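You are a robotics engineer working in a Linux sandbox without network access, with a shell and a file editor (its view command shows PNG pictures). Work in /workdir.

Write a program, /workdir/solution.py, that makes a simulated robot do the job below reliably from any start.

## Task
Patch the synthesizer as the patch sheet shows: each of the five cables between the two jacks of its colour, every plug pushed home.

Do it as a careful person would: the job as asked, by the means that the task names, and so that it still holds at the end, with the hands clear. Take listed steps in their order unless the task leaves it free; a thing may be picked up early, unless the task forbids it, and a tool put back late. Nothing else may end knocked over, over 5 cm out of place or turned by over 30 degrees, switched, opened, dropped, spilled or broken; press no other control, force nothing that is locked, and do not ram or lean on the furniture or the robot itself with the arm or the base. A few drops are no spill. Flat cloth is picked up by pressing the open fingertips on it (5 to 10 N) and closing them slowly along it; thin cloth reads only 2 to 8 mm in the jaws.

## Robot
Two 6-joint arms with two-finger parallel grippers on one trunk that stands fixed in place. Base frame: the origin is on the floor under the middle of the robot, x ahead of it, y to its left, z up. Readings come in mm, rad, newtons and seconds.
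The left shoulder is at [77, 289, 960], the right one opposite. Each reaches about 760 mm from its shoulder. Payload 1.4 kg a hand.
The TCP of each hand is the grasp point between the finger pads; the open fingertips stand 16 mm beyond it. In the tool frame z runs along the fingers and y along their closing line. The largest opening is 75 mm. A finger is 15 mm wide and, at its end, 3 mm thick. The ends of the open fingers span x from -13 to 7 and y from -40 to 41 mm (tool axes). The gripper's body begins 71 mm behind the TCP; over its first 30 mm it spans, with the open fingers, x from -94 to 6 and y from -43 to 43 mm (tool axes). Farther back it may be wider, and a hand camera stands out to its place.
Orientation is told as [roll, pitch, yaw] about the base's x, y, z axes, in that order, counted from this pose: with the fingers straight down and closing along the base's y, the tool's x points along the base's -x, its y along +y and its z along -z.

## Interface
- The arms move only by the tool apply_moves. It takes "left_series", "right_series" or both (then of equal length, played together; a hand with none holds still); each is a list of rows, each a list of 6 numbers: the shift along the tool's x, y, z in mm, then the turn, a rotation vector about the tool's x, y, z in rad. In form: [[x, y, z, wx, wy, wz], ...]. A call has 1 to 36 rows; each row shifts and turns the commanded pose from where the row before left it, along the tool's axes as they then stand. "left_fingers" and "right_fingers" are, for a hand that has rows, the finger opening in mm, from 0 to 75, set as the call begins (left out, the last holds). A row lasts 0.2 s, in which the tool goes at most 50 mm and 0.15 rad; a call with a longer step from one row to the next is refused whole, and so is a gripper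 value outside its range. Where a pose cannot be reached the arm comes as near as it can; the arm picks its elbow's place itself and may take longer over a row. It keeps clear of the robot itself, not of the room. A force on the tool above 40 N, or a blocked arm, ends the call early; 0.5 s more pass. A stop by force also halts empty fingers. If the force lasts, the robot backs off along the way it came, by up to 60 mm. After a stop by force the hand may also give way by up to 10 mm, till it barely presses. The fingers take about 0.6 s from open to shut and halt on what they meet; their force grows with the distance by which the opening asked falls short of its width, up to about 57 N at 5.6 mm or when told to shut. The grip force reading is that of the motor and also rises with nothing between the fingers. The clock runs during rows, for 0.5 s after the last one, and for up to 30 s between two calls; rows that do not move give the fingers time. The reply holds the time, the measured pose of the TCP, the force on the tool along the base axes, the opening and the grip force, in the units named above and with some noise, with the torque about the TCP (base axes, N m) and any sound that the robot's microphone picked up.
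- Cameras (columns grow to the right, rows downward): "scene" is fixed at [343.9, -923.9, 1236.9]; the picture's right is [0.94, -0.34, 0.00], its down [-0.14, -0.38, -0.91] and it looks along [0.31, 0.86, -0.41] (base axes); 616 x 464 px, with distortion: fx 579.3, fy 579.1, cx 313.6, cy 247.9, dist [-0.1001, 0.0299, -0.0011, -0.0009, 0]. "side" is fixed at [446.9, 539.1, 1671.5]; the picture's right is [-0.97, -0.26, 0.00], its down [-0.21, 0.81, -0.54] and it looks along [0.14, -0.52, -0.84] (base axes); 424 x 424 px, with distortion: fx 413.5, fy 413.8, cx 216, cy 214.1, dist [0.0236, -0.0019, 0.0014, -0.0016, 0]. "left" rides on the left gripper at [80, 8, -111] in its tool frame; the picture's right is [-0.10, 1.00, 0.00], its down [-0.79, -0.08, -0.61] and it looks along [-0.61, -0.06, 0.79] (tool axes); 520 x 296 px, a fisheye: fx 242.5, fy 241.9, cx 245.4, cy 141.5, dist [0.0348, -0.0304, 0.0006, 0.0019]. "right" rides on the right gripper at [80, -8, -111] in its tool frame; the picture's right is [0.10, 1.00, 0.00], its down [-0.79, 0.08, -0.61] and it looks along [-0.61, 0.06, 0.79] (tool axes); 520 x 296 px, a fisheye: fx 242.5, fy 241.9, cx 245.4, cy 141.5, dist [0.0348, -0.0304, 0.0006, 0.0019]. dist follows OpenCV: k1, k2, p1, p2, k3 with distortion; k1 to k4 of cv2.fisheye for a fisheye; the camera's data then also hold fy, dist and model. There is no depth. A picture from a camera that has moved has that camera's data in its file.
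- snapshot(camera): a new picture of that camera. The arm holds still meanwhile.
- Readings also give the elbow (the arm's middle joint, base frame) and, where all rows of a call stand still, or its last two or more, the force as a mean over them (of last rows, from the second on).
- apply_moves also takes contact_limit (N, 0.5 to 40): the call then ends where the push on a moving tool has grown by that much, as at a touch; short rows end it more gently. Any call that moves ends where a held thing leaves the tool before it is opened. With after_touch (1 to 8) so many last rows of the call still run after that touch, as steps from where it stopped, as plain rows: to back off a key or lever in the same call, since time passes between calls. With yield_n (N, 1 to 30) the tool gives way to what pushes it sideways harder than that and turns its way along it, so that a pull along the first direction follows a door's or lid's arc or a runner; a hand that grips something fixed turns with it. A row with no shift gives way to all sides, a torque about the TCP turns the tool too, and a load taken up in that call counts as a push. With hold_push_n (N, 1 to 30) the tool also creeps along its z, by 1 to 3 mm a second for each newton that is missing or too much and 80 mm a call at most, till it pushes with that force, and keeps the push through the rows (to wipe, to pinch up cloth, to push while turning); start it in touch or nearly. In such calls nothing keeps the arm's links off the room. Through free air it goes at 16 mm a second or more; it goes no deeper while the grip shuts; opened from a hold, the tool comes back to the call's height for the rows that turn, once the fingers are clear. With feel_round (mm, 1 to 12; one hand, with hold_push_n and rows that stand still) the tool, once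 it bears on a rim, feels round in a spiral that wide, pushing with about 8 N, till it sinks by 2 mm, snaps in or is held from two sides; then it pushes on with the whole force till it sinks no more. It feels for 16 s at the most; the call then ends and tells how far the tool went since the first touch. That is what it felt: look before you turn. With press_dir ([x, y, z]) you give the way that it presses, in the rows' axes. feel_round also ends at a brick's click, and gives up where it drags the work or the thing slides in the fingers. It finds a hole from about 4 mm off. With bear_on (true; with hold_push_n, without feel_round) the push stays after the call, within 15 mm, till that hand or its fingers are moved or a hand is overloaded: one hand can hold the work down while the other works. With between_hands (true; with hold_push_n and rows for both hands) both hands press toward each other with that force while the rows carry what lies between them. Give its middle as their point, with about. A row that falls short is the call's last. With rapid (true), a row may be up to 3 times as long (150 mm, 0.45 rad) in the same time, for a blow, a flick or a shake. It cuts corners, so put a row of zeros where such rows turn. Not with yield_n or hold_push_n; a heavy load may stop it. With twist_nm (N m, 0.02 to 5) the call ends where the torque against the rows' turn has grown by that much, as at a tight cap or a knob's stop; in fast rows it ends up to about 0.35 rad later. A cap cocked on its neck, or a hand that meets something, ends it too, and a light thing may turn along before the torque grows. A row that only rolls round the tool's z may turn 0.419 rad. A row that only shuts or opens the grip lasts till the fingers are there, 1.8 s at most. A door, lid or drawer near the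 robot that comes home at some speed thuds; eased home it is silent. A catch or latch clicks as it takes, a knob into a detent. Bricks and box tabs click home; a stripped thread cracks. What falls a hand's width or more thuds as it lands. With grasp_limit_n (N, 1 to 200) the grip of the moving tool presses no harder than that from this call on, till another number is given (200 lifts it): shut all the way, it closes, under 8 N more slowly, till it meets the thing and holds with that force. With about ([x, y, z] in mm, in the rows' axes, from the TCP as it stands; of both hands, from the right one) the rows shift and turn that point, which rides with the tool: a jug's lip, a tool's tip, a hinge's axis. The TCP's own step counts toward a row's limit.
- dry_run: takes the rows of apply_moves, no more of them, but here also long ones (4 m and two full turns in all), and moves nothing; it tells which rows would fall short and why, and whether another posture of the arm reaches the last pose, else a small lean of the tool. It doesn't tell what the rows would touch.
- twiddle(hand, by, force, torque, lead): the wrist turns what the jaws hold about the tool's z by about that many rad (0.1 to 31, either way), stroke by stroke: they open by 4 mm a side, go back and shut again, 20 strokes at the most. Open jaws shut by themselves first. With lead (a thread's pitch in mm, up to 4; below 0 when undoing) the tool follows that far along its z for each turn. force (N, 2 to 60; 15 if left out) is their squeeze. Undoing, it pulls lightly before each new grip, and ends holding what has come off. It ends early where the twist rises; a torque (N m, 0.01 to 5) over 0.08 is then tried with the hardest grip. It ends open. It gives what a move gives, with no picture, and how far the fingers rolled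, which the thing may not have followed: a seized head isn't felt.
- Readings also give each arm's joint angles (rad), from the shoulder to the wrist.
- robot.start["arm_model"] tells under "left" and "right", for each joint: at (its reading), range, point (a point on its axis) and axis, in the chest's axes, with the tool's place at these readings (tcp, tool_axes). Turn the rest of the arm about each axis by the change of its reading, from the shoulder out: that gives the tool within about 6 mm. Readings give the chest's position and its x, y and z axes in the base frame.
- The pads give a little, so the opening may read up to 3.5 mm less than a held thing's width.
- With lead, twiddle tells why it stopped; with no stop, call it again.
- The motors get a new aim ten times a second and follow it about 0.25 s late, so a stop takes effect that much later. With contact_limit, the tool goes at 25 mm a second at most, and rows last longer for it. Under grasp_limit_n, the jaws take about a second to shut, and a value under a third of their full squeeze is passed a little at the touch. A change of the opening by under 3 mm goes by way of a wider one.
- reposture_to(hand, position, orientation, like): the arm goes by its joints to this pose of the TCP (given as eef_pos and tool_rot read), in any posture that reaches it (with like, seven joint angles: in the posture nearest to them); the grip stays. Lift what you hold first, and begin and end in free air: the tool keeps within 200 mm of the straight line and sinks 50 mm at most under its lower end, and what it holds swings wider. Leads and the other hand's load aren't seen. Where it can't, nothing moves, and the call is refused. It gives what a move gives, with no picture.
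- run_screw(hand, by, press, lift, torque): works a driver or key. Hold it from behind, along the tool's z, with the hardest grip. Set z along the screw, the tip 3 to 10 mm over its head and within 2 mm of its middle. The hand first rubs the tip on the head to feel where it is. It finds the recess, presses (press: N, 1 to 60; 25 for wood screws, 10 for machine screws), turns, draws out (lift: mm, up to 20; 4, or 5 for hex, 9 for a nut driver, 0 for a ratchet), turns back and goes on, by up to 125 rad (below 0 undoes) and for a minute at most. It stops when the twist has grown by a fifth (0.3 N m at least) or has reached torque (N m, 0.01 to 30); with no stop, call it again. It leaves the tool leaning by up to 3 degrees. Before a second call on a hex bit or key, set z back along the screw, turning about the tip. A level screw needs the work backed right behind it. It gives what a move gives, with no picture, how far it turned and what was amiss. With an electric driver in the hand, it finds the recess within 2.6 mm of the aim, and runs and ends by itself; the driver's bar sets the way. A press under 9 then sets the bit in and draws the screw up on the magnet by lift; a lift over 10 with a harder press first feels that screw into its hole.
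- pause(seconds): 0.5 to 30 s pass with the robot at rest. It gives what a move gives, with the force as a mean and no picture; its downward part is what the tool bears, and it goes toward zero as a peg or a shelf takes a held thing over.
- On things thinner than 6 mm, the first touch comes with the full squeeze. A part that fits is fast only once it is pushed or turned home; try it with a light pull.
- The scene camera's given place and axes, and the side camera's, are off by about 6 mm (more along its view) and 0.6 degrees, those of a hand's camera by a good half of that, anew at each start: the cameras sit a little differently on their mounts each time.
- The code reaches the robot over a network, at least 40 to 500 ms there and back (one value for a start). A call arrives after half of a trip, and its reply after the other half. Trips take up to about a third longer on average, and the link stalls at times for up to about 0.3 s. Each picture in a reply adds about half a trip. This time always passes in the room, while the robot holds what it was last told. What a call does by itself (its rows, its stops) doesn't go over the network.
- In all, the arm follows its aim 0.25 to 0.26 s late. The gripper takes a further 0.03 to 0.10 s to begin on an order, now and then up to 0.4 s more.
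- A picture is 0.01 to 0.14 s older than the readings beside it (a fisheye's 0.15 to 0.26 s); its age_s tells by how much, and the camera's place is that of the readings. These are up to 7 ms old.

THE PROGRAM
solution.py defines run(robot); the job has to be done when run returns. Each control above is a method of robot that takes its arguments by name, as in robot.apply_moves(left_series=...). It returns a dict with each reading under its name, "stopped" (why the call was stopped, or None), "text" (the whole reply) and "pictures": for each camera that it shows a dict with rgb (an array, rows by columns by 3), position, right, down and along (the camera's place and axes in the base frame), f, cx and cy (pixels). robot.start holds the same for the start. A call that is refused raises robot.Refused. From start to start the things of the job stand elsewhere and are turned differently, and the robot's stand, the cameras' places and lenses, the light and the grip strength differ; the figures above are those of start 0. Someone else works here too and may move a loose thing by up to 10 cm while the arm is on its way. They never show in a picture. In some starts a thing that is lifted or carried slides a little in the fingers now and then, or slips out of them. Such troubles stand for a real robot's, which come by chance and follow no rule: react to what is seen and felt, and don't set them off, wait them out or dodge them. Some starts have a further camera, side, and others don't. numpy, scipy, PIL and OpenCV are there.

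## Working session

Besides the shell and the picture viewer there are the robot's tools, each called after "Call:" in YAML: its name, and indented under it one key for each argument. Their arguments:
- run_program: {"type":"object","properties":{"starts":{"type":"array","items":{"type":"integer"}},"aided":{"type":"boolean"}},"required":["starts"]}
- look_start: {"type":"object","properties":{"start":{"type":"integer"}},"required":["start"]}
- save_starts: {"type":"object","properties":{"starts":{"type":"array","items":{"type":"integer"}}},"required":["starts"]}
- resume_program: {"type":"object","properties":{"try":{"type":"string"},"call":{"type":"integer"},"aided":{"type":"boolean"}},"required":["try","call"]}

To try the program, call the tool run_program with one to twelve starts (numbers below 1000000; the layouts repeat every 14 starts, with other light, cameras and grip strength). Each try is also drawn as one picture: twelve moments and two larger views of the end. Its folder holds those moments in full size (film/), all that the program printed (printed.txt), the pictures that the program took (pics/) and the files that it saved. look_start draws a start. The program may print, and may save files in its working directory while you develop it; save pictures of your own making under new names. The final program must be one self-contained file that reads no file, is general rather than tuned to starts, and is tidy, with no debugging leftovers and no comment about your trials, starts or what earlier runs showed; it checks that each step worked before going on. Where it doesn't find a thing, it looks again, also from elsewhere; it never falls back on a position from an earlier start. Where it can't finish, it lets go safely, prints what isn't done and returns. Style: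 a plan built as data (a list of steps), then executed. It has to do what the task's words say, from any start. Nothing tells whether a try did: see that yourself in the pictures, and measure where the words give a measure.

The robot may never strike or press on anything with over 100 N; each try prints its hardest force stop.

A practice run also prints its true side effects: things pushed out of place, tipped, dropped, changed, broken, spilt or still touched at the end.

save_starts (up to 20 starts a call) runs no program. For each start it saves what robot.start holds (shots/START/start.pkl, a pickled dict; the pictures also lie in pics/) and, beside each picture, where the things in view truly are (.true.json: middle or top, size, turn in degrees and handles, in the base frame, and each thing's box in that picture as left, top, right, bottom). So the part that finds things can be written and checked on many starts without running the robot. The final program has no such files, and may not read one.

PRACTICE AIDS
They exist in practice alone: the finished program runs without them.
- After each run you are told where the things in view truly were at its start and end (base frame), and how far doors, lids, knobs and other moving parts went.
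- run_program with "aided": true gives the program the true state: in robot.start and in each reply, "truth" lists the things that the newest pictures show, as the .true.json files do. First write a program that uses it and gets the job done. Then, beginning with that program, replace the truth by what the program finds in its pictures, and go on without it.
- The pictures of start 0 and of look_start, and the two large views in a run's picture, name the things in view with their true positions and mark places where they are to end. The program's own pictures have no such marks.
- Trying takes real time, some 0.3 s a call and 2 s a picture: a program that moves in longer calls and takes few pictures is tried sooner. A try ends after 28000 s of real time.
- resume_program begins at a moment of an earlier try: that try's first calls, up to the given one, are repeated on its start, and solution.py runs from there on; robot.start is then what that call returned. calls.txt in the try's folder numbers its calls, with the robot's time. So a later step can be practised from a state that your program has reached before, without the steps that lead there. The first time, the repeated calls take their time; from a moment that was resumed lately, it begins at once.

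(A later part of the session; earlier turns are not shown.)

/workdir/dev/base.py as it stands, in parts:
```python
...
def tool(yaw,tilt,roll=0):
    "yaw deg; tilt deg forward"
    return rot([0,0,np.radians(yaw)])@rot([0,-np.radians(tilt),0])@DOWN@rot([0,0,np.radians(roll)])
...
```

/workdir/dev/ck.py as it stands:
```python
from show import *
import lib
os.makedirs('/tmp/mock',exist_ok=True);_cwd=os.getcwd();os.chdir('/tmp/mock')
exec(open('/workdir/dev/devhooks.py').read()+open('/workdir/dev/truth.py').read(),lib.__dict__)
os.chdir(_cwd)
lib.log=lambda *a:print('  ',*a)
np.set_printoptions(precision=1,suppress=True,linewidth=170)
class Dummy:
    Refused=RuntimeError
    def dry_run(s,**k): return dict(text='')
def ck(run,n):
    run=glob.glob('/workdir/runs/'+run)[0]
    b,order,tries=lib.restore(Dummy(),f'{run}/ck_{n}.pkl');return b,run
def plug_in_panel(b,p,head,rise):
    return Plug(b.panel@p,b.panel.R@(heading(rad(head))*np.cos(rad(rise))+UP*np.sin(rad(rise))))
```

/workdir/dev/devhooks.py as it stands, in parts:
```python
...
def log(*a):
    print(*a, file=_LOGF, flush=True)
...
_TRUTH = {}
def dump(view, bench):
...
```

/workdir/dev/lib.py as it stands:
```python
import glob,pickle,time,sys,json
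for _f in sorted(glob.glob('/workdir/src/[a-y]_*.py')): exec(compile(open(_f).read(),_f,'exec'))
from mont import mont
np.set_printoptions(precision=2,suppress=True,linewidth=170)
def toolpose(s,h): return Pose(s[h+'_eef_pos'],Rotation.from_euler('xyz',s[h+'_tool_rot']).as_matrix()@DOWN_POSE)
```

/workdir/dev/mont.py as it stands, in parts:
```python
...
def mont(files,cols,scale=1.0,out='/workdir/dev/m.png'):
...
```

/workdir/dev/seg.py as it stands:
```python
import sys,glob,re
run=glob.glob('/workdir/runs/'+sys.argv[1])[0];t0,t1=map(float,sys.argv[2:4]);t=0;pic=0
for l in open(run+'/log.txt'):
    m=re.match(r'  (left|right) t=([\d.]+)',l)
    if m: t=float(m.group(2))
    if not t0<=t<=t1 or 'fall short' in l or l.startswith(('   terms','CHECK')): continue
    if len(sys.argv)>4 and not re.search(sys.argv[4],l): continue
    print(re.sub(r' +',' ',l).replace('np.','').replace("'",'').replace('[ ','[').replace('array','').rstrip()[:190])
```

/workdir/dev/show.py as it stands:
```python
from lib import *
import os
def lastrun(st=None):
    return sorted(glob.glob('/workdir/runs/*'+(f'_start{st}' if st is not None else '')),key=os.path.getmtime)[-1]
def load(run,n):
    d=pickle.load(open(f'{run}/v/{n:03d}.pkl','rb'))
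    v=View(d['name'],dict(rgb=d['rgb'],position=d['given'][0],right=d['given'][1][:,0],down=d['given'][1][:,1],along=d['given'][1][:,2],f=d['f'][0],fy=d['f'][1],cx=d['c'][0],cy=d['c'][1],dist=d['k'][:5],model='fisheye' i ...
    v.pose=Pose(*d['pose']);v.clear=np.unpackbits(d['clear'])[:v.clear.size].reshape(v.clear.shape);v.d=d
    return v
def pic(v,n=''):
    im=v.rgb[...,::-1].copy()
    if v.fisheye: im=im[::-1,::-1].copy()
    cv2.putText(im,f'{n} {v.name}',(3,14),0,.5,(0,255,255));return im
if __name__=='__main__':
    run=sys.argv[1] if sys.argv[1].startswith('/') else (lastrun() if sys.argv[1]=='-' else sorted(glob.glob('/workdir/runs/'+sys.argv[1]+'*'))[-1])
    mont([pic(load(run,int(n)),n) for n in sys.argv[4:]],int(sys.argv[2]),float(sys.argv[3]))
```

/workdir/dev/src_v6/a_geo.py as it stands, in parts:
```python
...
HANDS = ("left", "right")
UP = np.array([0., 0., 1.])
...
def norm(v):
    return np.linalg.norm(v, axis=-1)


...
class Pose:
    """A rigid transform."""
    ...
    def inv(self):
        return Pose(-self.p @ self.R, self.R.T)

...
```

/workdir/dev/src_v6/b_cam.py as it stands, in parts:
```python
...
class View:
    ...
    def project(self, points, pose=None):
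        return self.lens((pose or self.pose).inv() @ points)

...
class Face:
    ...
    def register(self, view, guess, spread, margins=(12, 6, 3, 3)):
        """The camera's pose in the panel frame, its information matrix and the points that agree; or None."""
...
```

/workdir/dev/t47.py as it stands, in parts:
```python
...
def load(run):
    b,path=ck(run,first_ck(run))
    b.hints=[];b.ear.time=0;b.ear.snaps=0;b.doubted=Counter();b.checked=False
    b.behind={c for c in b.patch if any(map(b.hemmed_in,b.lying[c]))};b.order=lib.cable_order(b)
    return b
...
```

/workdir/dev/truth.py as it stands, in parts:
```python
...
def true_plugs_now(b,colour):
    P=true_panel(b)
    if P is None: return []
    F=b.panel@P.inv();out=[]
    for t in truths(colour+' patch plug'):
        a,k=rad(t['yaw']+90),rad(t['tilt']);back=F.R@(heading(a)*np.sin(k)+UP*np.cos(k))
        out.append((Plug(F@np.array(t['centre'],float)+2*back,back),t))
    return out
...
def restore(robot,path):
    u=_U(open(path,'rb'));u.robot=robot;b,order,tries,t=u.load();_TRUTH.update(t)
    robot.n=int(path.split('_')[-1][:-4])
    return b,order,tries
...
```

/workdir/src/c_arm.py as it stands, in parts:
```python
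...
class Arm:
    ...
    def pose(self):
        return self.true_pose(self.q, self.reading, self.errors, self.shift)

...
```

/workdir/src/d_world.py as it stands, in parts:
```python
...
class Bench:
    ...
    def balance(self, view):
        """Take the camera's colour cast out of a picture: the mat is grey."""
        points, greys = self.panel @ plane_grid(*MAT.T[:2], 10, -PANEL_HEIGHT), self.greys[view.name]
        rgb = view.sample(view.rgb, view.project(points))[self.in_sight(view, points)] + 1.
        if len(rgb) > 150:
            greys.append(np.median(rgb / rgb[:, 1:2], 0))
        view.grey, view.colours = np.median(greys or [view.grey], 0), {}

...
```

Call:
resume_program:
  try: "020_start54"
  call: 60
  aided: true

```text
start 54: the program ran to its end; ended at 468 s after 214 calls; force stops 0; side effects: none; picture: runs/021_start54/film.png
truly, at the start (base frame, mm): red patch cable middle [269.0, 182.0, 746.0]; red patch plug middle [176.0, 121.0, 750.0], turned -45.0 degrees; red patch plug middle [207.0, 90.0, 750.0], turned -45.0 degrees; yellow patch cable middle [336.0, 115.0, 746.0]; yellow patch plug middle [244.0, 54.0, 750.0], turned -45.0 degrees; yellow patch plug middle [275.0, 23.0, 750.0], turned -45.0 degrees; green patch cable middle [675.0, -224.0, 746.0]; green patch plug middle [583.0, -286.0, 750.0], turned -45.0 degrees; green patch plug middle [614.0, -317.0, 750.0], turned -45.0 degrees; blue patch cable middle [742.0, -291.0, 746.0]; blue patch plug middle [650.0, -353.0, 750.0], turned -45.0 degrees; blue patch plug middle [681.0, -384.0, 750.0], turned -45.0 degrees; purple patch cable middle [578.0, 59.0, 746.0]; purple patch plug middle [639.0, -34.0, 750.0], turned 45.0 degrees; purple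 patch plug middle [671.0, -3.0, 750.0], turned 45.0 degrees; desk synthesizer middle [468.0, -93.0, 777.0], turned -45.0 degrees
truly, at the end (base frame, mm): red patch cable middle [269.0, 182.0, 746.0]; red patch plug middle [176.0, 121.0, 750.0], turned -45.0 degrees; red patch plug middle [208.0, 90.0, 750.0], turned -45.0 degrees; yellow patch cable middle [336.0, 115.0, 746.0]; yellow patch plug middle [244.0, 54.0, 750.0], turned -45.0 degrees; yellow patch plug middle [275.0, 23.0, 750.0], turned -45.0 degrees; green patch cable middle [595.0, -428.0, 565.0]; green patch plug middle [605.0, -413.0, 369.0], turned 44.0 degrees; green patch plug middle [601.0, -412.0, 749.0], turned -89.0 degrees; blue patch cable middle [606.0, -392.0, 693.0]; blue patch plug middle [639.0, -430.0, 743.0], turned 96.0 degrees; blue patch plug middle [591.0, -393.0, 531.0], turned -126.0 degrees; purple patch cable middle [578.0, 59.0, 746.0]; purple patch plug middle [639.0, -34.0, 750.0], turned 45.0 degrees; purple patch plug middle [671.0, -3.0, 750.0], turned 45.0 degrees; teal band t-shirt middle [448.0, 478.0, 771.0], its own corners (two of the hem, then the upper outer ends) [[391.0, 423.0, 737.0], [435.0, 481.0, 737.0], [546.0, 447.0, 736.0], [350.0, 499.0, 736.0]], the middle of its top edge [515.0, 528.0, 740.0], 19% lying open
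```

```bash
cd /workdir; python dev/seg.py 021_start54 0 1000 '^(==|   INHAND|TROUBLE|grasp|turn|RESULT|\[pic.*right)|grasp_limit' | cut -c1-190 | grep -v '^\[pic' 
```

```text
========= green 2 2
grasp right lean 120 roll 0 skew 0 bite 6.0 direct False cost 9.7 room 41.7 open 28.0 deeper 0.0 clutter 0/488
turn right at [-23. -72. 6.] heading -90 rise 0 roll 0 lean 120 room 17 to 75 cost 3.4
 INHAND tip [21. 2.9 -1.8] model [23.8 0. -1.5] lean 121.2 ERR [-0.4 3.7 1.7]
 INHAND tip [21.2 0.4 -2.7] model [23.8 0. -1.5] lean 121.8 ERR [1.4 -0.8 2.3]
 right t=126.1 rows=4 at=[496.5 -157.1 814.6] err=[0.2 0.2 1.7] F=[0.9 0.4 2.1] w=11.2 {grasp_limit_n: 2} g=5.5
 INHAND tip [21.5 0. -3.1] model [23.8 0. -1.2] lean 121.8 ERR [0.8 -0.7 2.8]
 INHAND tip [26.9 0.4 10.3] model [30. 0. 19.2] lean 82.9 ERR [4. -3.5 7.7]
 right t=132.2 rows=4 at=[506.3 -166.5 813.9] err=[-1.7 1. 2.4] F=[-4. 0.3 1.8] w=10.7 {grasp_limit_n: 200} g=53.9
RESULT 2 2 119.99999999999999 75.0
 INHAND tip [27.1 0.8 12.1] model [30. 0. 19.2] lean 82.8 ERR [3.3 -2.9 6.3]
========= blue 4 3
grasp right lean 140 roll -5 skew 0 bite 5.3 direct False cost 10.7 room 26.9 open 28.0 deeper 0.0 clutter 0/456
turn right at [-23. -144. 10.5] heading -120 rise -20 roll 0 lean 140 room 33 to 70 cost 5.2
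 INHAND tip [14.8 3.4 -4.7] model [17.4 0. -5.8] lean 139.6 ERR [-0.8 4.3 1. ]
 INHAND tip [15.6 -1.2 -6.4] model [17.4 0. -5.8] lean 140.9 ERR [-0.8 -1.5 1.4]
 right t=184.3 rows=4 at=[549.9 -205.5 823.4] err=[-0.3 -0.5 1.9] F=[-3.6 -1.6 -1.3] w=11.4 {grasp_limit_n: 4} g=6.2
 INHAND tip [19.7 -0.3 -3.6] model [23.8 0. -1.2] lean 123.3 ERR [0.3 -2.4 4. ]
 INHAND tip [26.6 -0.7 11.7] model [29.3 0. 22.1] lean 80.9 ERR [0.9 -6.1 8.8]
 right t=191.9 rows=4 at=[553.7 -219.8 815. ] err=[-1.2 3.2 5.3] F=[-3.9 0.2 1.7] w=10.8 {grasp_limit_n: 200} g=54.4
RESULT 4 3 140.0 70.0
 INHAND tip [25.5 -0.8 12.8] model [29.3 0. 22.1] lean 80.6 ERR [0.2 -6.8 7.4]
========= green 1 2
grasp right lean 140 roll 0 skew -36 bite 6.0 direct False cost 12.6 room 29.3 open 34.0 deeper 0.0 clutter 1/692
turn right at [-23. -72. 6.] heading -90 rise 0 roll 0 lean 140 room 17 to 75 cost 3.6
 INHAND tip [-14.7 2.4 30.7] model [16.8 0. -8.4] lean -34.5 ERR [39.5 30.9 4.7]
 INHAND tip [-18.6 0.4 27.2] model [16.8 0. -8.4] lean -49.8 ERR [35.8 -35.1 3.6]
 right t=250.7 rows=4 at=[491.6 -153.1 812.5] err=[-0.7 0. 2.1] F=[-0.3 3.4 1.9] w=11.6 {grasp_limit_n: 1} g=6.5
 INHAND tip [-17.7 0.3 26.9] model [16.8 0. -6.2] lean -43.4 ERR [34. -33.4 4.8]
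 INHAND tip [-18.6 2. -7.3] model [30. 0. 19.2] lean -122.1 ERR [39.3 -36.9 12.9]
 right t=258.4 rows=4 at=[507. -165.6 814. ] err=[-1.1 1.9 2.6] F=[-4.2 0.1 -0.2] w=10.8 {grasp_limit_n: 200} g=54.5
RESULT 1 2 140.0 75.0
 INHAND tip [-20. 1.6 -4.7] model [30. 0. 19.2] lean -116.1 ERR [38.6 -37.6 12.9]
========= blue 2 4
grasp right lean 100 roll -15 skew 36 bite 3.9 direct False cost 14.2 room 29.0 open 34.0 deeper 0.0 clutter 3/746
turn right at [-23. -144. 6.] heading -120 rise 0 roll 0 lean 100 room 17 to 70 cost 3.8
 INHAND tip [29. 0.8 2.5] model [28.7 0. 6.7] lean 102.8 ERR [-2.2 -0.7 3.6]
 INHAND tip [29.3 0.9 1.6] model [28.7 0. 6.7] lean 103.4 ERR [0.5 1.6 4.9]
 right t=318.0 rows=4 at=[550.7 -213.2 813.7] err=[-1.2 -0.6 0.7] F=[-1.3 -0.2 -0.3] w=11.2 {grasp_limit_n: 2} g=5.7
 INHAND tip [31.3 0.8 -0.1] model [28.6 0. 5.9] lean 103.1 ERR [-0.1 3.8 5.4]
 INHAND tip [34.9 1. 12. ] model [29.3 0. 22.1] lean 81.6 ERR [0.5 2.1 11.3]
 right t=323.8 rows=4 at=[553.5 -220.1 813.1] err=[-1.7 3.5 4.7] F=[3.3 -0.2 4.7] w=10.7 {grasp_limit_n: 200} g=53.8
RESULT 2 4 100.0 70.0
 INHAND tip [32.9 1. 13.4] model [29.3 0. 22.1] lean 81.0 ERR [-0. 0.6 9.5]
========= green 6 4
grasp right lean 110 roll 0 skew 0 bite 6.0 direct False cost 9.5 room 36.2 open 28.0 deeper 0.0 clutter 0/323
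turn right at [-23. -144. 6.] heading -120 rise 0 roll 0 lean 110 room 16 to 70 cost 3.3
 INHAND tip [-19.4 1.7 18.3] model [26.5 0. 1.3] lean -66.2 ERR [47.9 10. 3. ]
 INHAND tip [-20.2 -0.2 13.3] model [26.5 0. 1.3] lean -75.4 ERR [12.4 -46.4 4.4]
 right t=379.3 rows=4 at=[549.7 -209.4 814.6] err=[-0.4 1.6 1.2] F=[-2.2 -0.5 0.5] w=11.1 {grasp_limit_n: 6} g=8.7
 INHAND tip [-19.4 0.8 12.7] model [26.5 0. 2.2] lean -74.3 ERR [12.7 -45. 5.5]
 INHAND tip [-12.7 -1.4 -3.5] model [29.3 0. 22.1] lean -120.0 ERR [11. -47. 9.7]
 right t=385.1 rows=4 at=[553.7 -219.5 813.8] err=[-0.4 5.6 5.5] F=[1.6 0.1 5.2] w=10.7 {grasp_limit_n: 200} g=54.5
RESULT 6 4 110.0 70.0
 INHAND tip [-14.2 -0.2 -1.9] model [29.3 0. 22.1] lean -118.4 ERR [11.6 -47.7 8.3]
========= blue 1 3
grasp right lean 80 roll -15 skew 0 bite 3.8 direct False cost 11.5 room 13.6 open 28.0 deeper 0.0 clutter 0/98
turn right at [-23. -72. 6.] heading -90 rise 0 roll 0 lean 80 room 16 to 75 cost 3.8
 INHAND tip [35.5 2.7 15.7] model [30.1 0. 17.3] lean 83.4 ERR [-2.4 -5.5 1.5]
 INHAND tip [32.1 1.4 14.2] model [30.1 0. 17.3] lean 83.4 ERR [0. 2. 3.4]
 right t=445.7 rows=4 at=[505.8 -165.4 815.6] err=[0.5 -0.3 3. ] F=[1.2 -1.6 3.2] w=11.4 {grasp_limit_n: 1} g=5.5
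 INHAND tip [33. 0.6 15. ] model [30.3 0. 16.1] lean 80.2 ERR [-1.2 2.1 1.5]
 INHAND tip [33. 0.2 17.2] model [30. 0. 19.2] lean 75.2 ERR [-1.6 1.9 2.7]
 right t=452.0 rows=4 at=[506.9 -165.8 813.7] err=[-1. 1.3 3.3] F=[-3.8 -1.4 1.1] w=10.4 {grasp_limit_n: 200} g=53.6
RESULT 1 3 80.0 75.0
 INHAND tip [33.6 0.7 18.2] model [30. 0. 19.2] lean 75.0 ERR [-1.9 2.8 1.8]
```

```bash
cd /workdir/dev; cat > t64.py <<'E'
import glob,re,numpy as np
num=lambda s:[float(x) for x in re.findall(r'-?\d+\.?\d*(?:e[-+]?\d+)?',s)]
for f in sorted(glob.glob('/workdir/runs/0[12][0579]*/log.txt')):
    if f.split('/')[-2]<'015':continue
    st=None;seen=False;turn=False
    for l in open(f):
        if l.startswith('stage') and 'heading' in l: st=l;step=name
        if l.startswith('hold ['): st=None
        if l.startswith('===='): name=l.split()[2:3]+l.split()[-3::2]
        if l.startswith('LYING') and st:
            a=l.split('TRUE')[0]
            E=[num(x) for x in re.findall(r"'(.*?)'",a)]
            if not E: continue
            s=num(st)
            if len(s)<7 or name!=step: st=None;continue
            e=min(E,key=lambda e:np.hypot(e[0]-s[0],e[1]-s[1]))
            print(f.split('/')[-2][:3],f.split('/')[-2][9:],*step,len(E),st.split()[1][0],'at',s[:2],'h',s[3],'rise',s[4],'roll',s[5],'-> d',np.round(np.array(e[:2])-s[:2]),'h',e[3],'dh',(e[3]-s[3]+180)%360-180,'rise',e[4]);st=None
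E
python t64.py | cut -c1-150 | tail -70
```

```text
017 14 purple IN 6 2 c at [8.6, -35.0] h -45.5 rise 0.0 roll 0.0 -> d [ -44. -214.] h -10.0 dh 35.5 rise 1.0
017 15 purple IN 6 2 c at [8.8, -35.0] h -45.5 rise -0.0 roll 0.0 -> d [ -42. -212.] h -6.0 dh 39.5 rise 0.0
017 15 red OUT 2 1 c at [7.2, -35.0] h -45.5 rise -0.0 roll 0.0 -> d [-52. 357.] h -10.0 dh 35.5 rise 1.0
017 17 purple IN 6 2 c at [8.3, -35.0] h -45.5 rise 75.0 roll 0.0 -> d [156. -39.] h 86.0 dh 131.5 rise -8.0
017 17 purple IN 6 2 c at [8.3, -35.0] h -45.5 rise 75.0 roll 0.0 -> d [164. -31.] h 89.0 dh 134.5 rise -4.0
017 17 purple IN 6 2 c at [8.8, -35.0] h -45.5 rise -0.0 roll 0.0 -> d [164. -32.] h 104.0 dh 149.5 rise 11.0
017 17 purple IN 6 2 c at [8.6, -35.0] h -45.5 rise 60.0 roll 0.0 -> d [166. -30.] h 95.0 dh 140.5 rise -0.0
017 20 purple IN 6 2 c at [8.4, -35.0] h -45.5 rise 60.0 roll 0.0 -> d [ -50. -205.] h 31.0 dh 76.5 rise -1.0
017 20 purple IN 6 2 c at [7.1, -35.0] h -45.5 rise -30.0 roll 0.0 -> d [ -48. -206.] h -31.0 dh 14.5 rise 1.0
017 21 purple IN 6 1 c at [8.6, -55.0] h -36.8 rise 0.0 roll 30.0 -> d [ -61. -209.] h -21.0 dh 15.800000000000011 rise 8.0
017 21 purple IN 6 1 c at [7.7, -55.0] h -45.5 rise 30.0 roll 0.0 -> d [ -54. -278.] h 30.0 dh 75.5 rise 1.0
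017 21 purple IN 6 1 c at [7.2, -55.0] h -45.5 rise 15.0 roll 0.0 -> d [ -60. -262.] h 17.0 dh 62.5 rise 2.0
017 21 purple IN 6 1 c at [6.4, -55.0] h -45.5 rise -15.0 roll 0.0 -> d [ -60. -187.] h -12.0 dh 33.5 rise 1.0
017 21 purple IN 6 1 c at [6.2, -55.0] h -45.5 rise 0.0 roll 0.0 -> d [ -58. -262.] h -1.0 dh 44.5 rise 0.0
017 21 purple IN 6 1 c at [6.4, -55.0] h -45.5 rise -15.0 roll 0.0 -> d [ -60. -188.] h -14.0 dh 31.5 rise 0.0
017 22 purple IN 6 1 c at [8.9, -15.0] h -45.5 rise -15.0 roll 0.0 -> d [ -36. -311.] h -4.0 dh 41.5 rise -1.0
017 23 blue OUT 4 1 c at [3.8, 5.0] h -45.5 rise 90.0 roll 0.0 -> d [  -7. -348.] h 106.0 dh 151.5 rise -2.0
017 23 purple IN 6 1 c at [8.4, -15.0] h -45.5 rise 75.0 roll 0.0 -> d [177. -65.] h 99.0 dh 144.5 rise -1.0
017 23 purple IN 6 1 c at [7.6, -55.0] h -45.5 rise -0.0 roll 0.0 -> d [ -64. -212.] h 6.0 dh 51.5 rise -10.0
017 23 purple IN 6 1 c at [7.0, -55.0] h -45.5 rise -0.0 roll 0.0 -> d [ -74. -292.] h -5.0 dh 40.5 rise 18.0
017 24 blue OUT 4 1 c at [3.6, 5.0] h -45.5 rise 105.0 roll 0.0 -> d [  -6. -358.] h 105.0 dh 150.5 rise -6.0
017 24 purple IN 6 2 c at [12.2, -35.0] h -36.8 rise 75.0 roll 30.0 -> d [133.  81.] h 109.0 dh 145.8 rise -4.0
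017 24 purple IN 6 1 c at [13.1, -55.0] h -36.8 rise 45.0 roll 30.0 -> d [ -43. -241.] h 85.0 dh 121.80000000000001 rise 20.0
017 24 purple OUT 3 1 c at [3.7, -35.0] h -45.5 rise 90.0 roll 0.0 -> d [ -37. -324.] h 100.0 dh 145.5 rise 17.0
017 25 blue IN 5 1 c at [9.8, -55.0] h -45.5 rise 0.0 roll 0.0 -> d [ -73. -256.] h 76.0 dh 121.5 rise 1.0
017 25 blue IN 5 2 c at [12.4, -35.0] h -36.8 rise -75.0 roll 30.0 -> d [ -13. -192.] h -146.0 dh -109.2 rise -5.0
017 25 blue OUT 4 1 c at [3.7, -55.0] h -45.5 rise 75.0 roll 0.0 -> d [ -47. -242.] h 111.0 dh 156.5 rise 0.0
017 25 green IN 4 1 c at [2.5, 5.0] h -45.5 rise 90.0 roll 0.0 -> d [   4. -319.] h 75.0 dh 120.5 rise 1.0
017 25 purple IN 6 2 c at [8.0, -35.0] h -45.5 rise 75.0 roll 0.0 -> d [158. -38.] h 93.0 dh 138.5 rise 0.0
017 25 purple IN 6 1 c at [8.0, -55.0] h -45.5 rise 0.0 roll 0.0 -> d [ -74. -202.] h 17.0 dh 62.5 rise 2.0
017 26 green OUT 5 1 c at [9.4, 5.0] h -45.5 rise 0.0 roll 0.0 -> d [ -3. 234.] h -22.0 dh 23.5 rise 4.0
017 26 green OUT 5 1 c at [9.8, -55.0] h -45.5 rise 0.0 roll 0.0 -> d [-72. 308.] h -19.0 dh 26.5 rise 17.0
020 29 purple IN 6 1 r at [-23.0, -312.0] h 105.0 rise 20.0 roll 0.0 -> d [7. 6.] h 113.0 dh 8.0 rise 0.0
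020 30 red IN 3 1 l at [-3.0, 312.0] h -90.0 rise 20.0 roll 0.0 -> d [ 2. -1.] h -76.0 dh 14.0 rise 17.0
020 36 blue OUT 4 1 l at [-23.0, -312.0] h 75.0 rise 0.0 roll 0.0 -> d [-7. -0.] h 92.0 dh 17.0 rise 18.0
020 36 green IN 4 1 l at [17.0, -312.0] h 90.0 rise 0.0 roll 0.0 -> d [4. 9.] h 70.0 dh -20.0 rise 0.0
020 36 green IN 4 1 l at [17.0, -312.0] h 90.0 rise 0.0 roll 0.0 -> d [-9.  6.] h 93.0 dh 3.0 rise 0.0
020 36 purple OUT 3 1 r at [17.0, -360.0] h 105.0 rise 0.0 roll 0.0 -> d [1. 5.] h 137.0 dh 32.0 rise 0.0
020 38 purple IN 6 2 r at [-23.0, -432.0] h -90.0 rise 0.0 roll 0.0 -> d [-1.  5.] h -93.0 dh -3.0 rise 0.0
020 38 purple IN 6 2 l at [-63.0, -264.0] h -30.0 rise 20.0 roll 0.0 -> d [-18. 123.] h 28.0 dh 58.0 rise 0.0
020 39 green IN 4 1 r at [-3.0, -312.0] h 90.0 rise 0.0 roll 0.0 -> d [4. 9.] h 76.0 dh -14.0 rise 0.0
020 39 purple IN 6 2 r at [-63.0, -264.0] h -60.0 rise 0.0 roll 0.0 -> d [-3.  8.] h -73.0 dh -13.0 rise -0.0
020 54 green IN 4 1 r at [-43.0, -240.0] h -165.0 rise -35.0 roll 0.0 -> d [-7. 13.] h -109.0 dh 56.0 rise 0.0
020 54 purple IN 6 2 l at [-3.0, 96.0] h 15.0 rise 0.0 roll 0.0 -> d [  -9. -321.] h -85.0 dh -100.0 rise 0.0
020 54 purple IN 6 1 r at [-43.0, -144.0] h -135.0 rise -35.0 roll 0.0 -> d [4. 1.] h -89.0 dh 46.0 rise -16.0
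020 54 purple IN 6 1 r at [-43.0, -144.0] h -135.0 rise -35.0 roll 0.0 -> d [-0.  9.] h -119.0 dh 16.0 rise -0.0
020 54 purple IN 6 1 r at [-43.0, -144.0] h -135.0 rise -20.0 roll 0.0 -> d [-2.  5.] h -96.0 dh 39.0 rise -0.0
020 54 purple OUT 3 1 r at [-43.0, -264.0] h -165.0 rise 0.0 roll 0.0 -> d [-19. -22.] h 116.0 dh -79.0 rise -0.0
020 54 purple OUT 3 1 r at [-63.0, -264.0] h -165.0 rise 0.0 roll 0.0 -> d [-10. -10.] h 117.0 dh -78.0 rise -0.0
020 54 purple OUT 3 1 r at [-63.0, -264.0] h -165.0 rise 0.0 roll 0.0 -> d [ -9. -14.] h 122.0 dh -73.0 rise -0.0
020 54 purple OUT 3 1 r at [-63.0, -264.0] h -165.0 rise 0.0 roll 0.0 -> d [ -8. -11.] h 122.0 dh -73.0 rise -0.0
020 54 purple OUT 3 1 r at [-63.0, -264.0] h -165.0 rise 0.0 roll 0.0 -> d [ -8. -11.] h 122.0 dh -73.0 rise -0.0
```

```bash
cd /workdir; python dev/seg.py 020_start36 325 354 | cut -c1-140; echo; python dev/seg.py 020_start36 648 770 '^(==|hold|enter|TROUBLE|grasp|mouth|refit|turn|set down|push|regrip|LYING|stage)' | cut -c1-170;  python dev/seg.py 020_start36 760 769 | cut -c1-140; echo; python dev/seg.py 020_start36 1250 1270 | cut -c1-170
```

```text
 right t=326.0 rows=4 at=[370.9 87.4 835. ] err=[4.1 -0.3 8. ] F=[0.7 1.5 4.8] w=10.4 {}
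push 5 tip [-0.7 -0.1 -7.1] [0.7 1.5 4.8] 0
 right t=327.6 rows=4 at=[371. 86.7 832.3] err=[7.4 -1.2 11.9] F=[-0.2 2.4 6.3] w=10.4 {}
push 8 tip [-0.4 -0.6 -9.9] [-0.2 2.4 6.3] 0
 right t=329.1 rows=4 at=[370.2 87.8 830.4] err=[9.8 -0.6 17.5] F=[-0.3 -2.3 9.2] w=10.4 {}
push 11 tip [-1.3 0.1 -11.7] [-0.3 -2.3 9.2] 0
 right t=330.7 rows=4 at=[370.3 87.4 828.8] err=[13.3 -1.4 22.4] F=[-1. 0.5 12.4] w=10.4 {}
push 14 tip [-1.1 -0.3 -13.2] [-1. 0.5 12.4] 0
 right t=332.4 rows=4 at=[370. 87.5 826.9] err=[16.3 -1.6 26.6] F=[-0.8 -0.5 15.3] w=10.4 {}
push 17 tip [-1.2 -0.3 -15.2] [-0.8 -0.5 15.3] 0
 right t=334.0 rows=4 at=[371.9 87. 831.3] err=[-0.1 -0.1 2.7] F=[-0.9 3.3 1.7] w=10.4 {}
 right t=335.4 rows=3 at=[371.5 87.5 831.8] err=[-0.4 0.6 0.5] F=[-0.2 -2.8 -1.6] w=10.4 {}
 right t=337.4 rows=5 at=[370.9 88. 832.5] err=[-1. 1. 1.3] F=[-0.2 -1.2 0.4] w=16.4 {right_fingers: 16.0}
 right t=338.9 rows=4 at=[371.6 87.4 825.7] err=[-1.3 0.6 1.4] F=[-0.5 -2.4 1.1] w=16.4 {}
 right t=340.5 rows=3 at=[372.7 86.7 824.8] err=[-1.4 0.4 1.3] F=[-0.4 -2.9 0.3] w=16.4 {}
 right t=342.5 rows=5 at=[373.2 87.6 824.9] err=[-0.9 1.3 1.3] F=[0.2 -2.1 0. ] w=10.6 {right_fingers: 0.0}
regrip [0. 1. 0.3]
 right t=344.3 rows=4 at=[372.8 88.3 823.5] err=[4.6 -0.7 9.3] F=[-0.6 -2.2 4.6] w=10.6 {}
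push 5 tip [0.9 0.8 -11. ] [-0.6 -2.2 4.6] 0
 right t=346.2 rows=4 at=[372.2 88.8 822.1] err=[6.9 -0.9 14.4] F=[-0.5 -0.6 8.9] w=10.6 {}
push 8 tip [0.7 1.1 -12.3] [-0.5 -0.6 8.9] 0
 TEXT [heard: snap]
 right t=348.0 rows=4 at=[371.6 89.2 819. ] err=[9.3 -1.4 17.8] F=[-0.3 0.5 6.7] w=10.6 {}
push 11 tip [0. 1.6 -15.4] [-0.3 0.5 6.7] 1
 right t=349.6 rows=3 at=[373. 88.7 821.9] err=[0.1 0.7 1. ] F=[-0.7 -2.9 0.5] w=10.6 {}
 right t=351.6 rows=5 at=[372.7 89. 822. ] err=[-0.2 1. 1.1] F=[0.6 0.8 0. ] w=19.6 {right_fingers: 20.0}
 right t=353.4 rows=4 at=[355.2 99.2 838.5] err=[-0.3 0.7 1.4] F=[-1.1 -2.6 0.3] w=19.6 {}
TROUBLE the right arm cannot reach its way
brushing route 29

LYING green [[-34.1 -228.9 -41.7] head 36 rise 18 ev 1.9] TRUE [[-0.7 -72.1 12.5] head 0 rise 90, [-35.5 -229.1 -42.9] head 52 rise 18]
grasp left lean 70 roll 25 skew 0 bite 6.0 direct True cost 2.4 room 8.3 open 28.0 deeper 3.8 clutter 0/26
refit by [-0.7 -0.6 1.5] turn -1 evidence 0.96 [1. 1. 0. 1.]
set down off by [1.2 -4.9 2.8 -1. 0.1 0.5]
TROUBLE the left arm was stopped: stopped in row 1 (left hand): the force on the tool passed its limit at 40 N (the readings are from after the stop); the commanded pose 
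========= a green plug into IN jack 4
LYING green [[-34.1 -227.8 -42.4] head 32 rise 13 ev 1.8] TRUE [[-0.7 -72.1 12.5] head 0 rise 90, [-36. -228.5 -42.9] head 44 rise 16]
grasp left lean 75 roll 25 skew 0 bite 6.0 direct True cost 3.1 room 10.0 open 28.0 deeper 2.3 clutter 0/20
refit by [-0.7 -1.3 2. ] turn -1 evidence 0.97 [1. 1. 0. 1.]
set down off by [-1.9 -2.8 3.1 -0.8 0.6 0.3]
mouth turn -14.999999999999998 1.6916598005158174
hold [29.8 1.9 17.3] was [30. 0. 14.6] lean 67.3 side -1.1 [True_] from [-131.2 -204.5 123.4]
hold [30.6 1.8 13.8] was [29.8 1.9 17.3] lean 77.3 side -2.6 [True_, True_] from [58. -229.3 126.1]
hold [30.8 2. 13. ] was [30.6 1.8 13.8] lean 80.6 side -2.5 [True_, True_] from [58.4 -229.1 126. ]
hold [31. 2. 12.8] was [30.8 2. 13. ] lean 81.7 side -2.5 [True_, True_] from [58.5 -228.9 126.2]
TROUBLE the left arm cannot reach its way
 left t=762.1 rows=7 at=[411.3 121.3 834.9] err=[-0.6 -0.1 -1.3] F=[-1.9 0.9 2. ] w=10.4 {}
[pic 69 right]
look right (12, ([0.3, -0.5, -0.8, 0.2, 0.2, -0.2]))
hold [30.8 2. 13. ] was [30.6 1.8 13.8] lean 80.6 side -2.5 [True_, True_] from [58.4 -229.1 126. ]
 INHAND tip [29.1 1.4 12.3] model [30.8 2. 13. ] lean 79.7 ERR [-0.5 -0. 1.9]
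 left t=766.1 rows=7 at=[411.1 124.4 835.3] err=[0.2 1.2 -1.5] F=[0.1 -0.1 0.6] w=10.4 {}
 left t=768.5 rows=7 at=[410. 123.3 836.2] err=[-0.2 1. -1. ] F=[-0.7 -0.9 1.2] w=10.4 {}
[pic 70 right]
look right (13, ([0.1, -0.3, -0.6, 0.3, 0.2, -0.2]))
hold [31. 2. 12.8] was [30.8 2. 13. ] lean 81.7 side -2.5 [True_, True_] from [58.5 -228.9 126.2]
 INHAND tip [30. 0.8 11.2] model [31. 2. 12.8] lean 84.0 ERR [-1.7 0.6 1.3]
TROUBLE the left arm cannot reach its way

 left t=1250.2 rows=11 at=[322.8 457.7 987. ] err=[2.8 -2.4 -1.1] F=[-1.8 -0.3 -1.6] w=0.0 {}
 right t=1251.7 rows=4 at=[333.9 56.7 832.3] err=[5.5 1.5 10.5] F=[0.2 -4.3 1.8] w=10.4 {}
push 5 tip [-1. 2.1 -7. ] [0.2 -4.3 1.8] 0
 right t=1253.1 rows=3 at=[334.7 56.2 834.5] err=[0.8 0.8 2.4] F=[0.6 -1. -3.2] w=10.4 {}
 right t=1254.5 rows=3 at=[335. 56.9 835.7] err=[0.4 0.7 1.2] F=[-0.8 -1.5 -2.9] w=10.4 {}
 right t=1256.3 rows=5 at=[335.6 58.1 836.9] err=[1. 1.9 2.4] F=[-0.1 -0.3 -1.6] w=16.4 {right_fingers: 16.0}
 right t=1257.9 rows=4 at=[337.4 58.7 835.1] err=[1.2 4.4 5.6] F=[0.3 -2.4 0.5] w=16.4 {}
 right t=1259.3 rows=3 at=[336.6 56. 830.8] err=[1.2 4.9 5. ] F=[0. 0.3 -0.2] w=16.4 {}
 right t=1261.3 rows=5 at=[337. 55.6 830.9] err=[1.6 4.5 5.1] F=[-1.2 0.8 0.3] w=10.4 {right_fingers: 0.0}
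regrip [0.6 1.5 1.1]
 right t=1262.9 rows=4 at=[335.8 57.7 830.4] err=[4.1 1.8 9.6] F=[0.3 -2.3 0.4] w=10.4 {}
push 5 tip [-1.2 4.9 -4.2] [0.3 -2.3 0.4] 0
 right t=1264.5 rows=4 at=[335. 57.8 828.3] err=[6.6 1.9 13. ] F=[1.9 -1.4 2.8] w=10.4 {}
push 8 tip [-2.2 5. -6.4] [1.9 -1.4 2.8] 0
 right t=1266.0 rows=4 at=[334.7 57.8 826. ] err=[9.7 2. 17.7] F=[0.4 -0.8 6.5] w=10.4 {}
push 11 tip [-2.5 5.1 -8.7] [0.4 -0.8 6.5] 0
 right t=1267.6 rows=4 at=[334.4 58.1 824. ] err=[12.9 2.1 22.6] F=[-1.8 -2.8 8.9] w=10.4 {}
push 14 tip [-2.8 5.2 -10.7] [-1.8 -2.8 8.9] 0
 TEXT ["right hand out of reach, approached as far as the arm can: row 1 (row 1: the arm would meet the robots body; short by 4.0 mm and 0.017 rad)", heard: snap]
 right t=1268.7 rows=4 at=[334.6 57.5 820. ] err=[16.6 1.6 25.3] F=[0.1 -3.1 7.3] w=10.4 {}
TROUBLE the right arm was stopped: out of reach
```

```bash
cd /workdir/dev; cat t46.py; cat evalset.py | head -60; cat mkset.py | head -40
```

```text
from show import *
for a in sys.argv[1:]:
    r,c,n0,n1=a.split(':');run=glob.glob('/workdir/runs/'+r)[0];print(r)
    for n in range(int(n0),int(n1)+1):
        d=pickle.load(open(f'{run}/v/{n:03d}.pkl','rb'));P=Pose(*d['panel']).inv()
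        if d['truth']: print(' ',n,d['name'],[(np.round(P@np.array(t['centre'])).astype(int).tolist(),int(t['yaw']),t['tilt']) for t in d['truth'] if t['name']==c+' patch plug'])
from ck import *
from multiprocessing import Pool
lib.log=lambda *a:None
S=pickle.load(open('/workdir/dev/set17.pkl','rb'))
def views_of(c):
    vs=[]
    for n,(pose,doubt,grey) in zip(c['pics'],c['views']):
        v=load(c['run'],n);v.pose,v.doubt,v.grey=Pose(*pose),doubt,grey;vs.append(v)
    return vs
def bench_of(c):
    b=Patcher.__new__(Patcher);b.panel=Pose(*c['panel']);b.seated=c['seated'];return b
def one(i):
    c=S[i];b=bench_of(c);vs=views_of(c);t=time.time()
    plugs=b.loose_plugs(vs,c['colour']);t=time.time()-t
    T=[Plug(m,k) for m,k in c['truth'] if all(norm(m-b.panel@(jack_place(j)+[0,0,12]))>12 for j in b.seated)]
    res=[]
    for p in T:
        nv=sum(bool(b.in_sight(v,p.middle[None])[0]) and norm(v.pose.p-p.middle)<420 for v in vs)
        q=min(plugs,key=lambda q:norm(q.middle-p.middle),default=None)
        if q and norm(q.middle-p.middle)<16:
            plugs.remove(q);res.append(('hit',i,nv,q.evidence,(q.middle-p.middle)@b.panel.R,np.degrees(np.arccos(min(1,abs(q.back@p.back)))),np.degrees(np.arcsin(p.back[2])),np.degrees(np.arcsin(q.back[2])),q.back@p.back<0,b.panel.inv()@p.middle))
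        elif nv>1: res.append(('miss',i,nv,b.panel.inv()@p.middle,np.degrees(np.arcsin(p.back[2]))))
    res+=[('false',i,q.evidence,b.panel.inv()@q.middle) for q in plugs]
    return res,t
if __name__=='__main__':
    idx=range(0,len(S),int(sys.argv[1]))
    with Pool(2) as P: R=P.map(one,idx)
    print('time',np.mean([t for _,t in R]));R=[r for rs,_ in R for r in rs]
    pickle.dump(R,open('/tmp/res.pkl','wb'))
    H=[r for r in R if r[0]=='hit' and r[2]>1]
    name=lambda i:f"{i} {S[i]['run'][-2:]} {S[i]['colour']} {S[i]['pics']}"
    print('hits',len(H),'ev<1.1',sum(r[3]<1.1 for r in H),'pos err pct',np.percentile([norm(r[4]) for r in H],[50,80,95]),'ang',np.percentile([r[5] for r in H],[50,80,90,95]),'ev/nv',np.percentile([r[3]/r[2] for r in H],[5,20,50]))
    for r in H:
        if r[5]>14 or norm(r[4])>7 or r[3]<1.1: print('bad',name(r[1]),'nv',r[2],f'ev {r[3]:.1f}',r[4],f'ang {r[5]:.0f} rise true {r[6]:.0f} seen {r[7]:.0f}',np.round(r[9]))
    for r in R:
        if r[0]=='miss': print('miss',name(r[1]),r[2],np.round(r[3]),round(r[4]))
        if r[0]=='false' and r[2]>.9: print('false',name(r[1]),round(r[2],1),np.round(r[3]))
# builds /tmp/set.pkl: the locate calls of runs with registered, balanced views and the truth
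from ck import *
import re
lib.log=lambda *a:None
out=[]
for run in sorted(glob.glob('/workdir/runs/'+sys.argv[1])):
    cks=sorted(glob.glob(run+'/ck_*.pkl'),key=lambda f:int(f.split('_')[-1][:-4]))
    b,_,_=lib.restore(Dummy(),cks[0]);b.greys={n:[] for n in HANDS}
    views={};cur=[];seen=set();P=None
    for l in open(run+'/log.txt'):
        m=re.match(r'\[pic (\d+) (\w+)',l)
        if m: pic=int(m.group(1))
        if l.startswith('panel') or l.startswith('====='): cur=[]
        if l.startswith('look'):
            cur.append(pic)
            if pic<13:
                v=load(run,pic);b.balance(v)
        if l.startswith('LYING'):
            colour=l.split()[1];use=tuple(cur[-6:])
            if (colour,use) in seen or len([1 for c,u in seen if c==colour])>7: continue
            seen.add((colour,use));truth={}
            for n in use:
                if n not in views:
                    v=load(run,n);b.panel=Pose(*v.d['panel']);b.balance(v)
                    f=b.face.register(v,b.panel.inv()@v.pose,(3,.02))
                    if f: v.pose,v.doubt=b.panel@f[0],max(.6,12/(len(f[2])+3))
                    views[n]=v
                v=views[n];lib._TRUTH['last']=v.d['truth'];b.panel=Pose(*v.d['panel'])
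                for p,t in lib.true_plugs_now(b,colour): truth[tuple(np.round(t['centre']))]=(p.middle,p.back)
            out.append(dict(run=run,colour=colour,pics=use,truth=list(truth.values()),seated=v.d['seated'],panel=v.d['panel'],
                 views=[((views[n].pose.p,views[n].pose.R),views[n].doubt,views[n].grey) for n in use]))
    print(run,len(out),flush=True)
pickle.dump(out,open(sys.argv[2],'wb'))
```

```bash
cd /workdir/dev; cat > mkhold.py <<'E'
from ck import *
import re
lib.log=lambda *a:None
num=lambda s:[float(x) for x in re.findall(r'-?\d+\.?\d*(?:e[-+]?\d+)?',s)]
out=[]
for run in sorted(glob.glob('/workdir/runs/'+sys.argv[1])):
    cks=sorted(glob.glob(run+'/ck_*.pkl'),key=lambda f:int(f.split('_')[-1][:-4]))
    b,_,_=lib.restore(Dummy(),cks[-1]);seq=None;k=0
    for l in open(run+'/log.txt'):
        m=re.match(r'\[pic (\d+) (\w+)',l)
        if m: pic=int(m.group(1))
        if l.startswith('=====') and 'into' in l: w=l.split();colour=w[2];jack=(w[-3],int(w[-1])-1);k=0;model=None
        if 'INHAND' in l and model is None or 'INHAND' in l and seq is None: model=num(l.split('model')[1])[:3]
        if l.startswith('grasp '): seq=None
        if l.startswith('mouth turn'): seq=dict(run=run,colour=colour,jack=jack,k=k,looks=[],ok=None);out.append(seq);k+=1
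        if l.startswith('enter tip'): v=num(l[9:]);seq['ok']=v[2]<-4.8 and v[5]<8
        if l.startswith('hold ['):
            v=load(run,pic);b.panel=Pose(*v.d['panel']);b.balance(v)
            f=b.face.register(v,b.panel.inv()@v.pose,(3,.02))
            if not f: continue
            lib._TRUTH['last']=v.d['truth'];holder=HANDS[v.name=='left'];tool=Pose(*v.d['arms'][holder]['pose'])
            T=[p for p,t in lib.true_plugs_now(b,colour) if norm(p.middle-tool.p)<35]
            n=num(l.split('[True')[0].split('[False')[0].split('[np.')[0]);pose=b.panel@f[0]
            seq['looks'].append(dict(pic=pic,pose=(pose.p,pose.R),grey=v.grey,tool=(tool.p,tool.R),truth=T and (T[0].tip,T[0].back),fit=n[:3],was=n[3:6],lean=n[6],side=n[7],panel=v.d['panel']))
    print(run,len(out),flush=True)
pickle.dump(out,open(sys.argv[2],'wb'))
E
time python mkhold.py '020*' hold20.pkl | tail -1
cat > t65.py <<'E'
from ck import *
S=pickle.load(open('hold20.pkl','rb'));ims=[]
for i,s in enumerate(S):
    L=s['looks']
    if len(L)<3 or not L[-1]['truth'] or s['k']>2: continue
    e=L[-1]['truth'][0]-Pose(*L[-1]['tool'])@np.array(L[-1]['fit'])
    if norm(e[:2])<3.2: continue
    print(i,s['run'][-2:],s['colour'],s['jack'],s['k'],s['ok'],e,[l['pic'] for l in L])
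    for l in (L[0],L[1],L[-1]):
        v=load(s['run'],l['pic']);v.pose=Pose(*l['pose']);tool=Pose(*l['tool']);tip=tool@np.array(l['fit'])
        c=np.round(v.project(tip+16*UP)).astype(int);K=5;h=24
        im=cv2.copyMakeBorder(v.rgb[...,::-1],40,40,40,40,0)[c[1]+40-h:c[1]+40+h,c[0]+40-h:c[0]+40+h]
        im=cv2.resize(im,None,fx=K,fy=K,interpolation=cv2.INTER_CUBIC)
        for p,col in ((tip,(0,0,255)),(l['truth'] and l['truth'][0],(0,255,0))):
            if len(p): cv2.circle(im,tuple(np.round((v.project(p)-c+h+.5)*K).astype(int).tolist()),2,col,-1)
        im=im[::-1,::-1].copy();cv2.putText(im,f"{i} p{l['pic']}",(3,14),0,.5,(0,255,255));ims.append(im)
mont(ims[:36],6,1)
E
python t65.py
```

```text
Traceback (most recent call last):
  File "/workdir/dev/mkhold.py", line 13, in <module>
    if 'INHAND' in l and model is None or 'INHAND' in l and seq is None: model=num(l.split('model')[1])[:3]
                         ^^^^^
NameError: name 'model' is not defined

real	0m0.719s
user	0m0.692s
sys	0m0.100s
Traceback (most recent call last):
  File "/workdir/dev/t65.py", line 2, in <module>
    S=pickle.load(open('hold20.pkl','rb'));ims=[]
                  ~~~~^^^^^^^^^^^^^^^^^^^
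FileNotFoundError: [Errno 2] No such file or directory: 'hold20.pkl'
```

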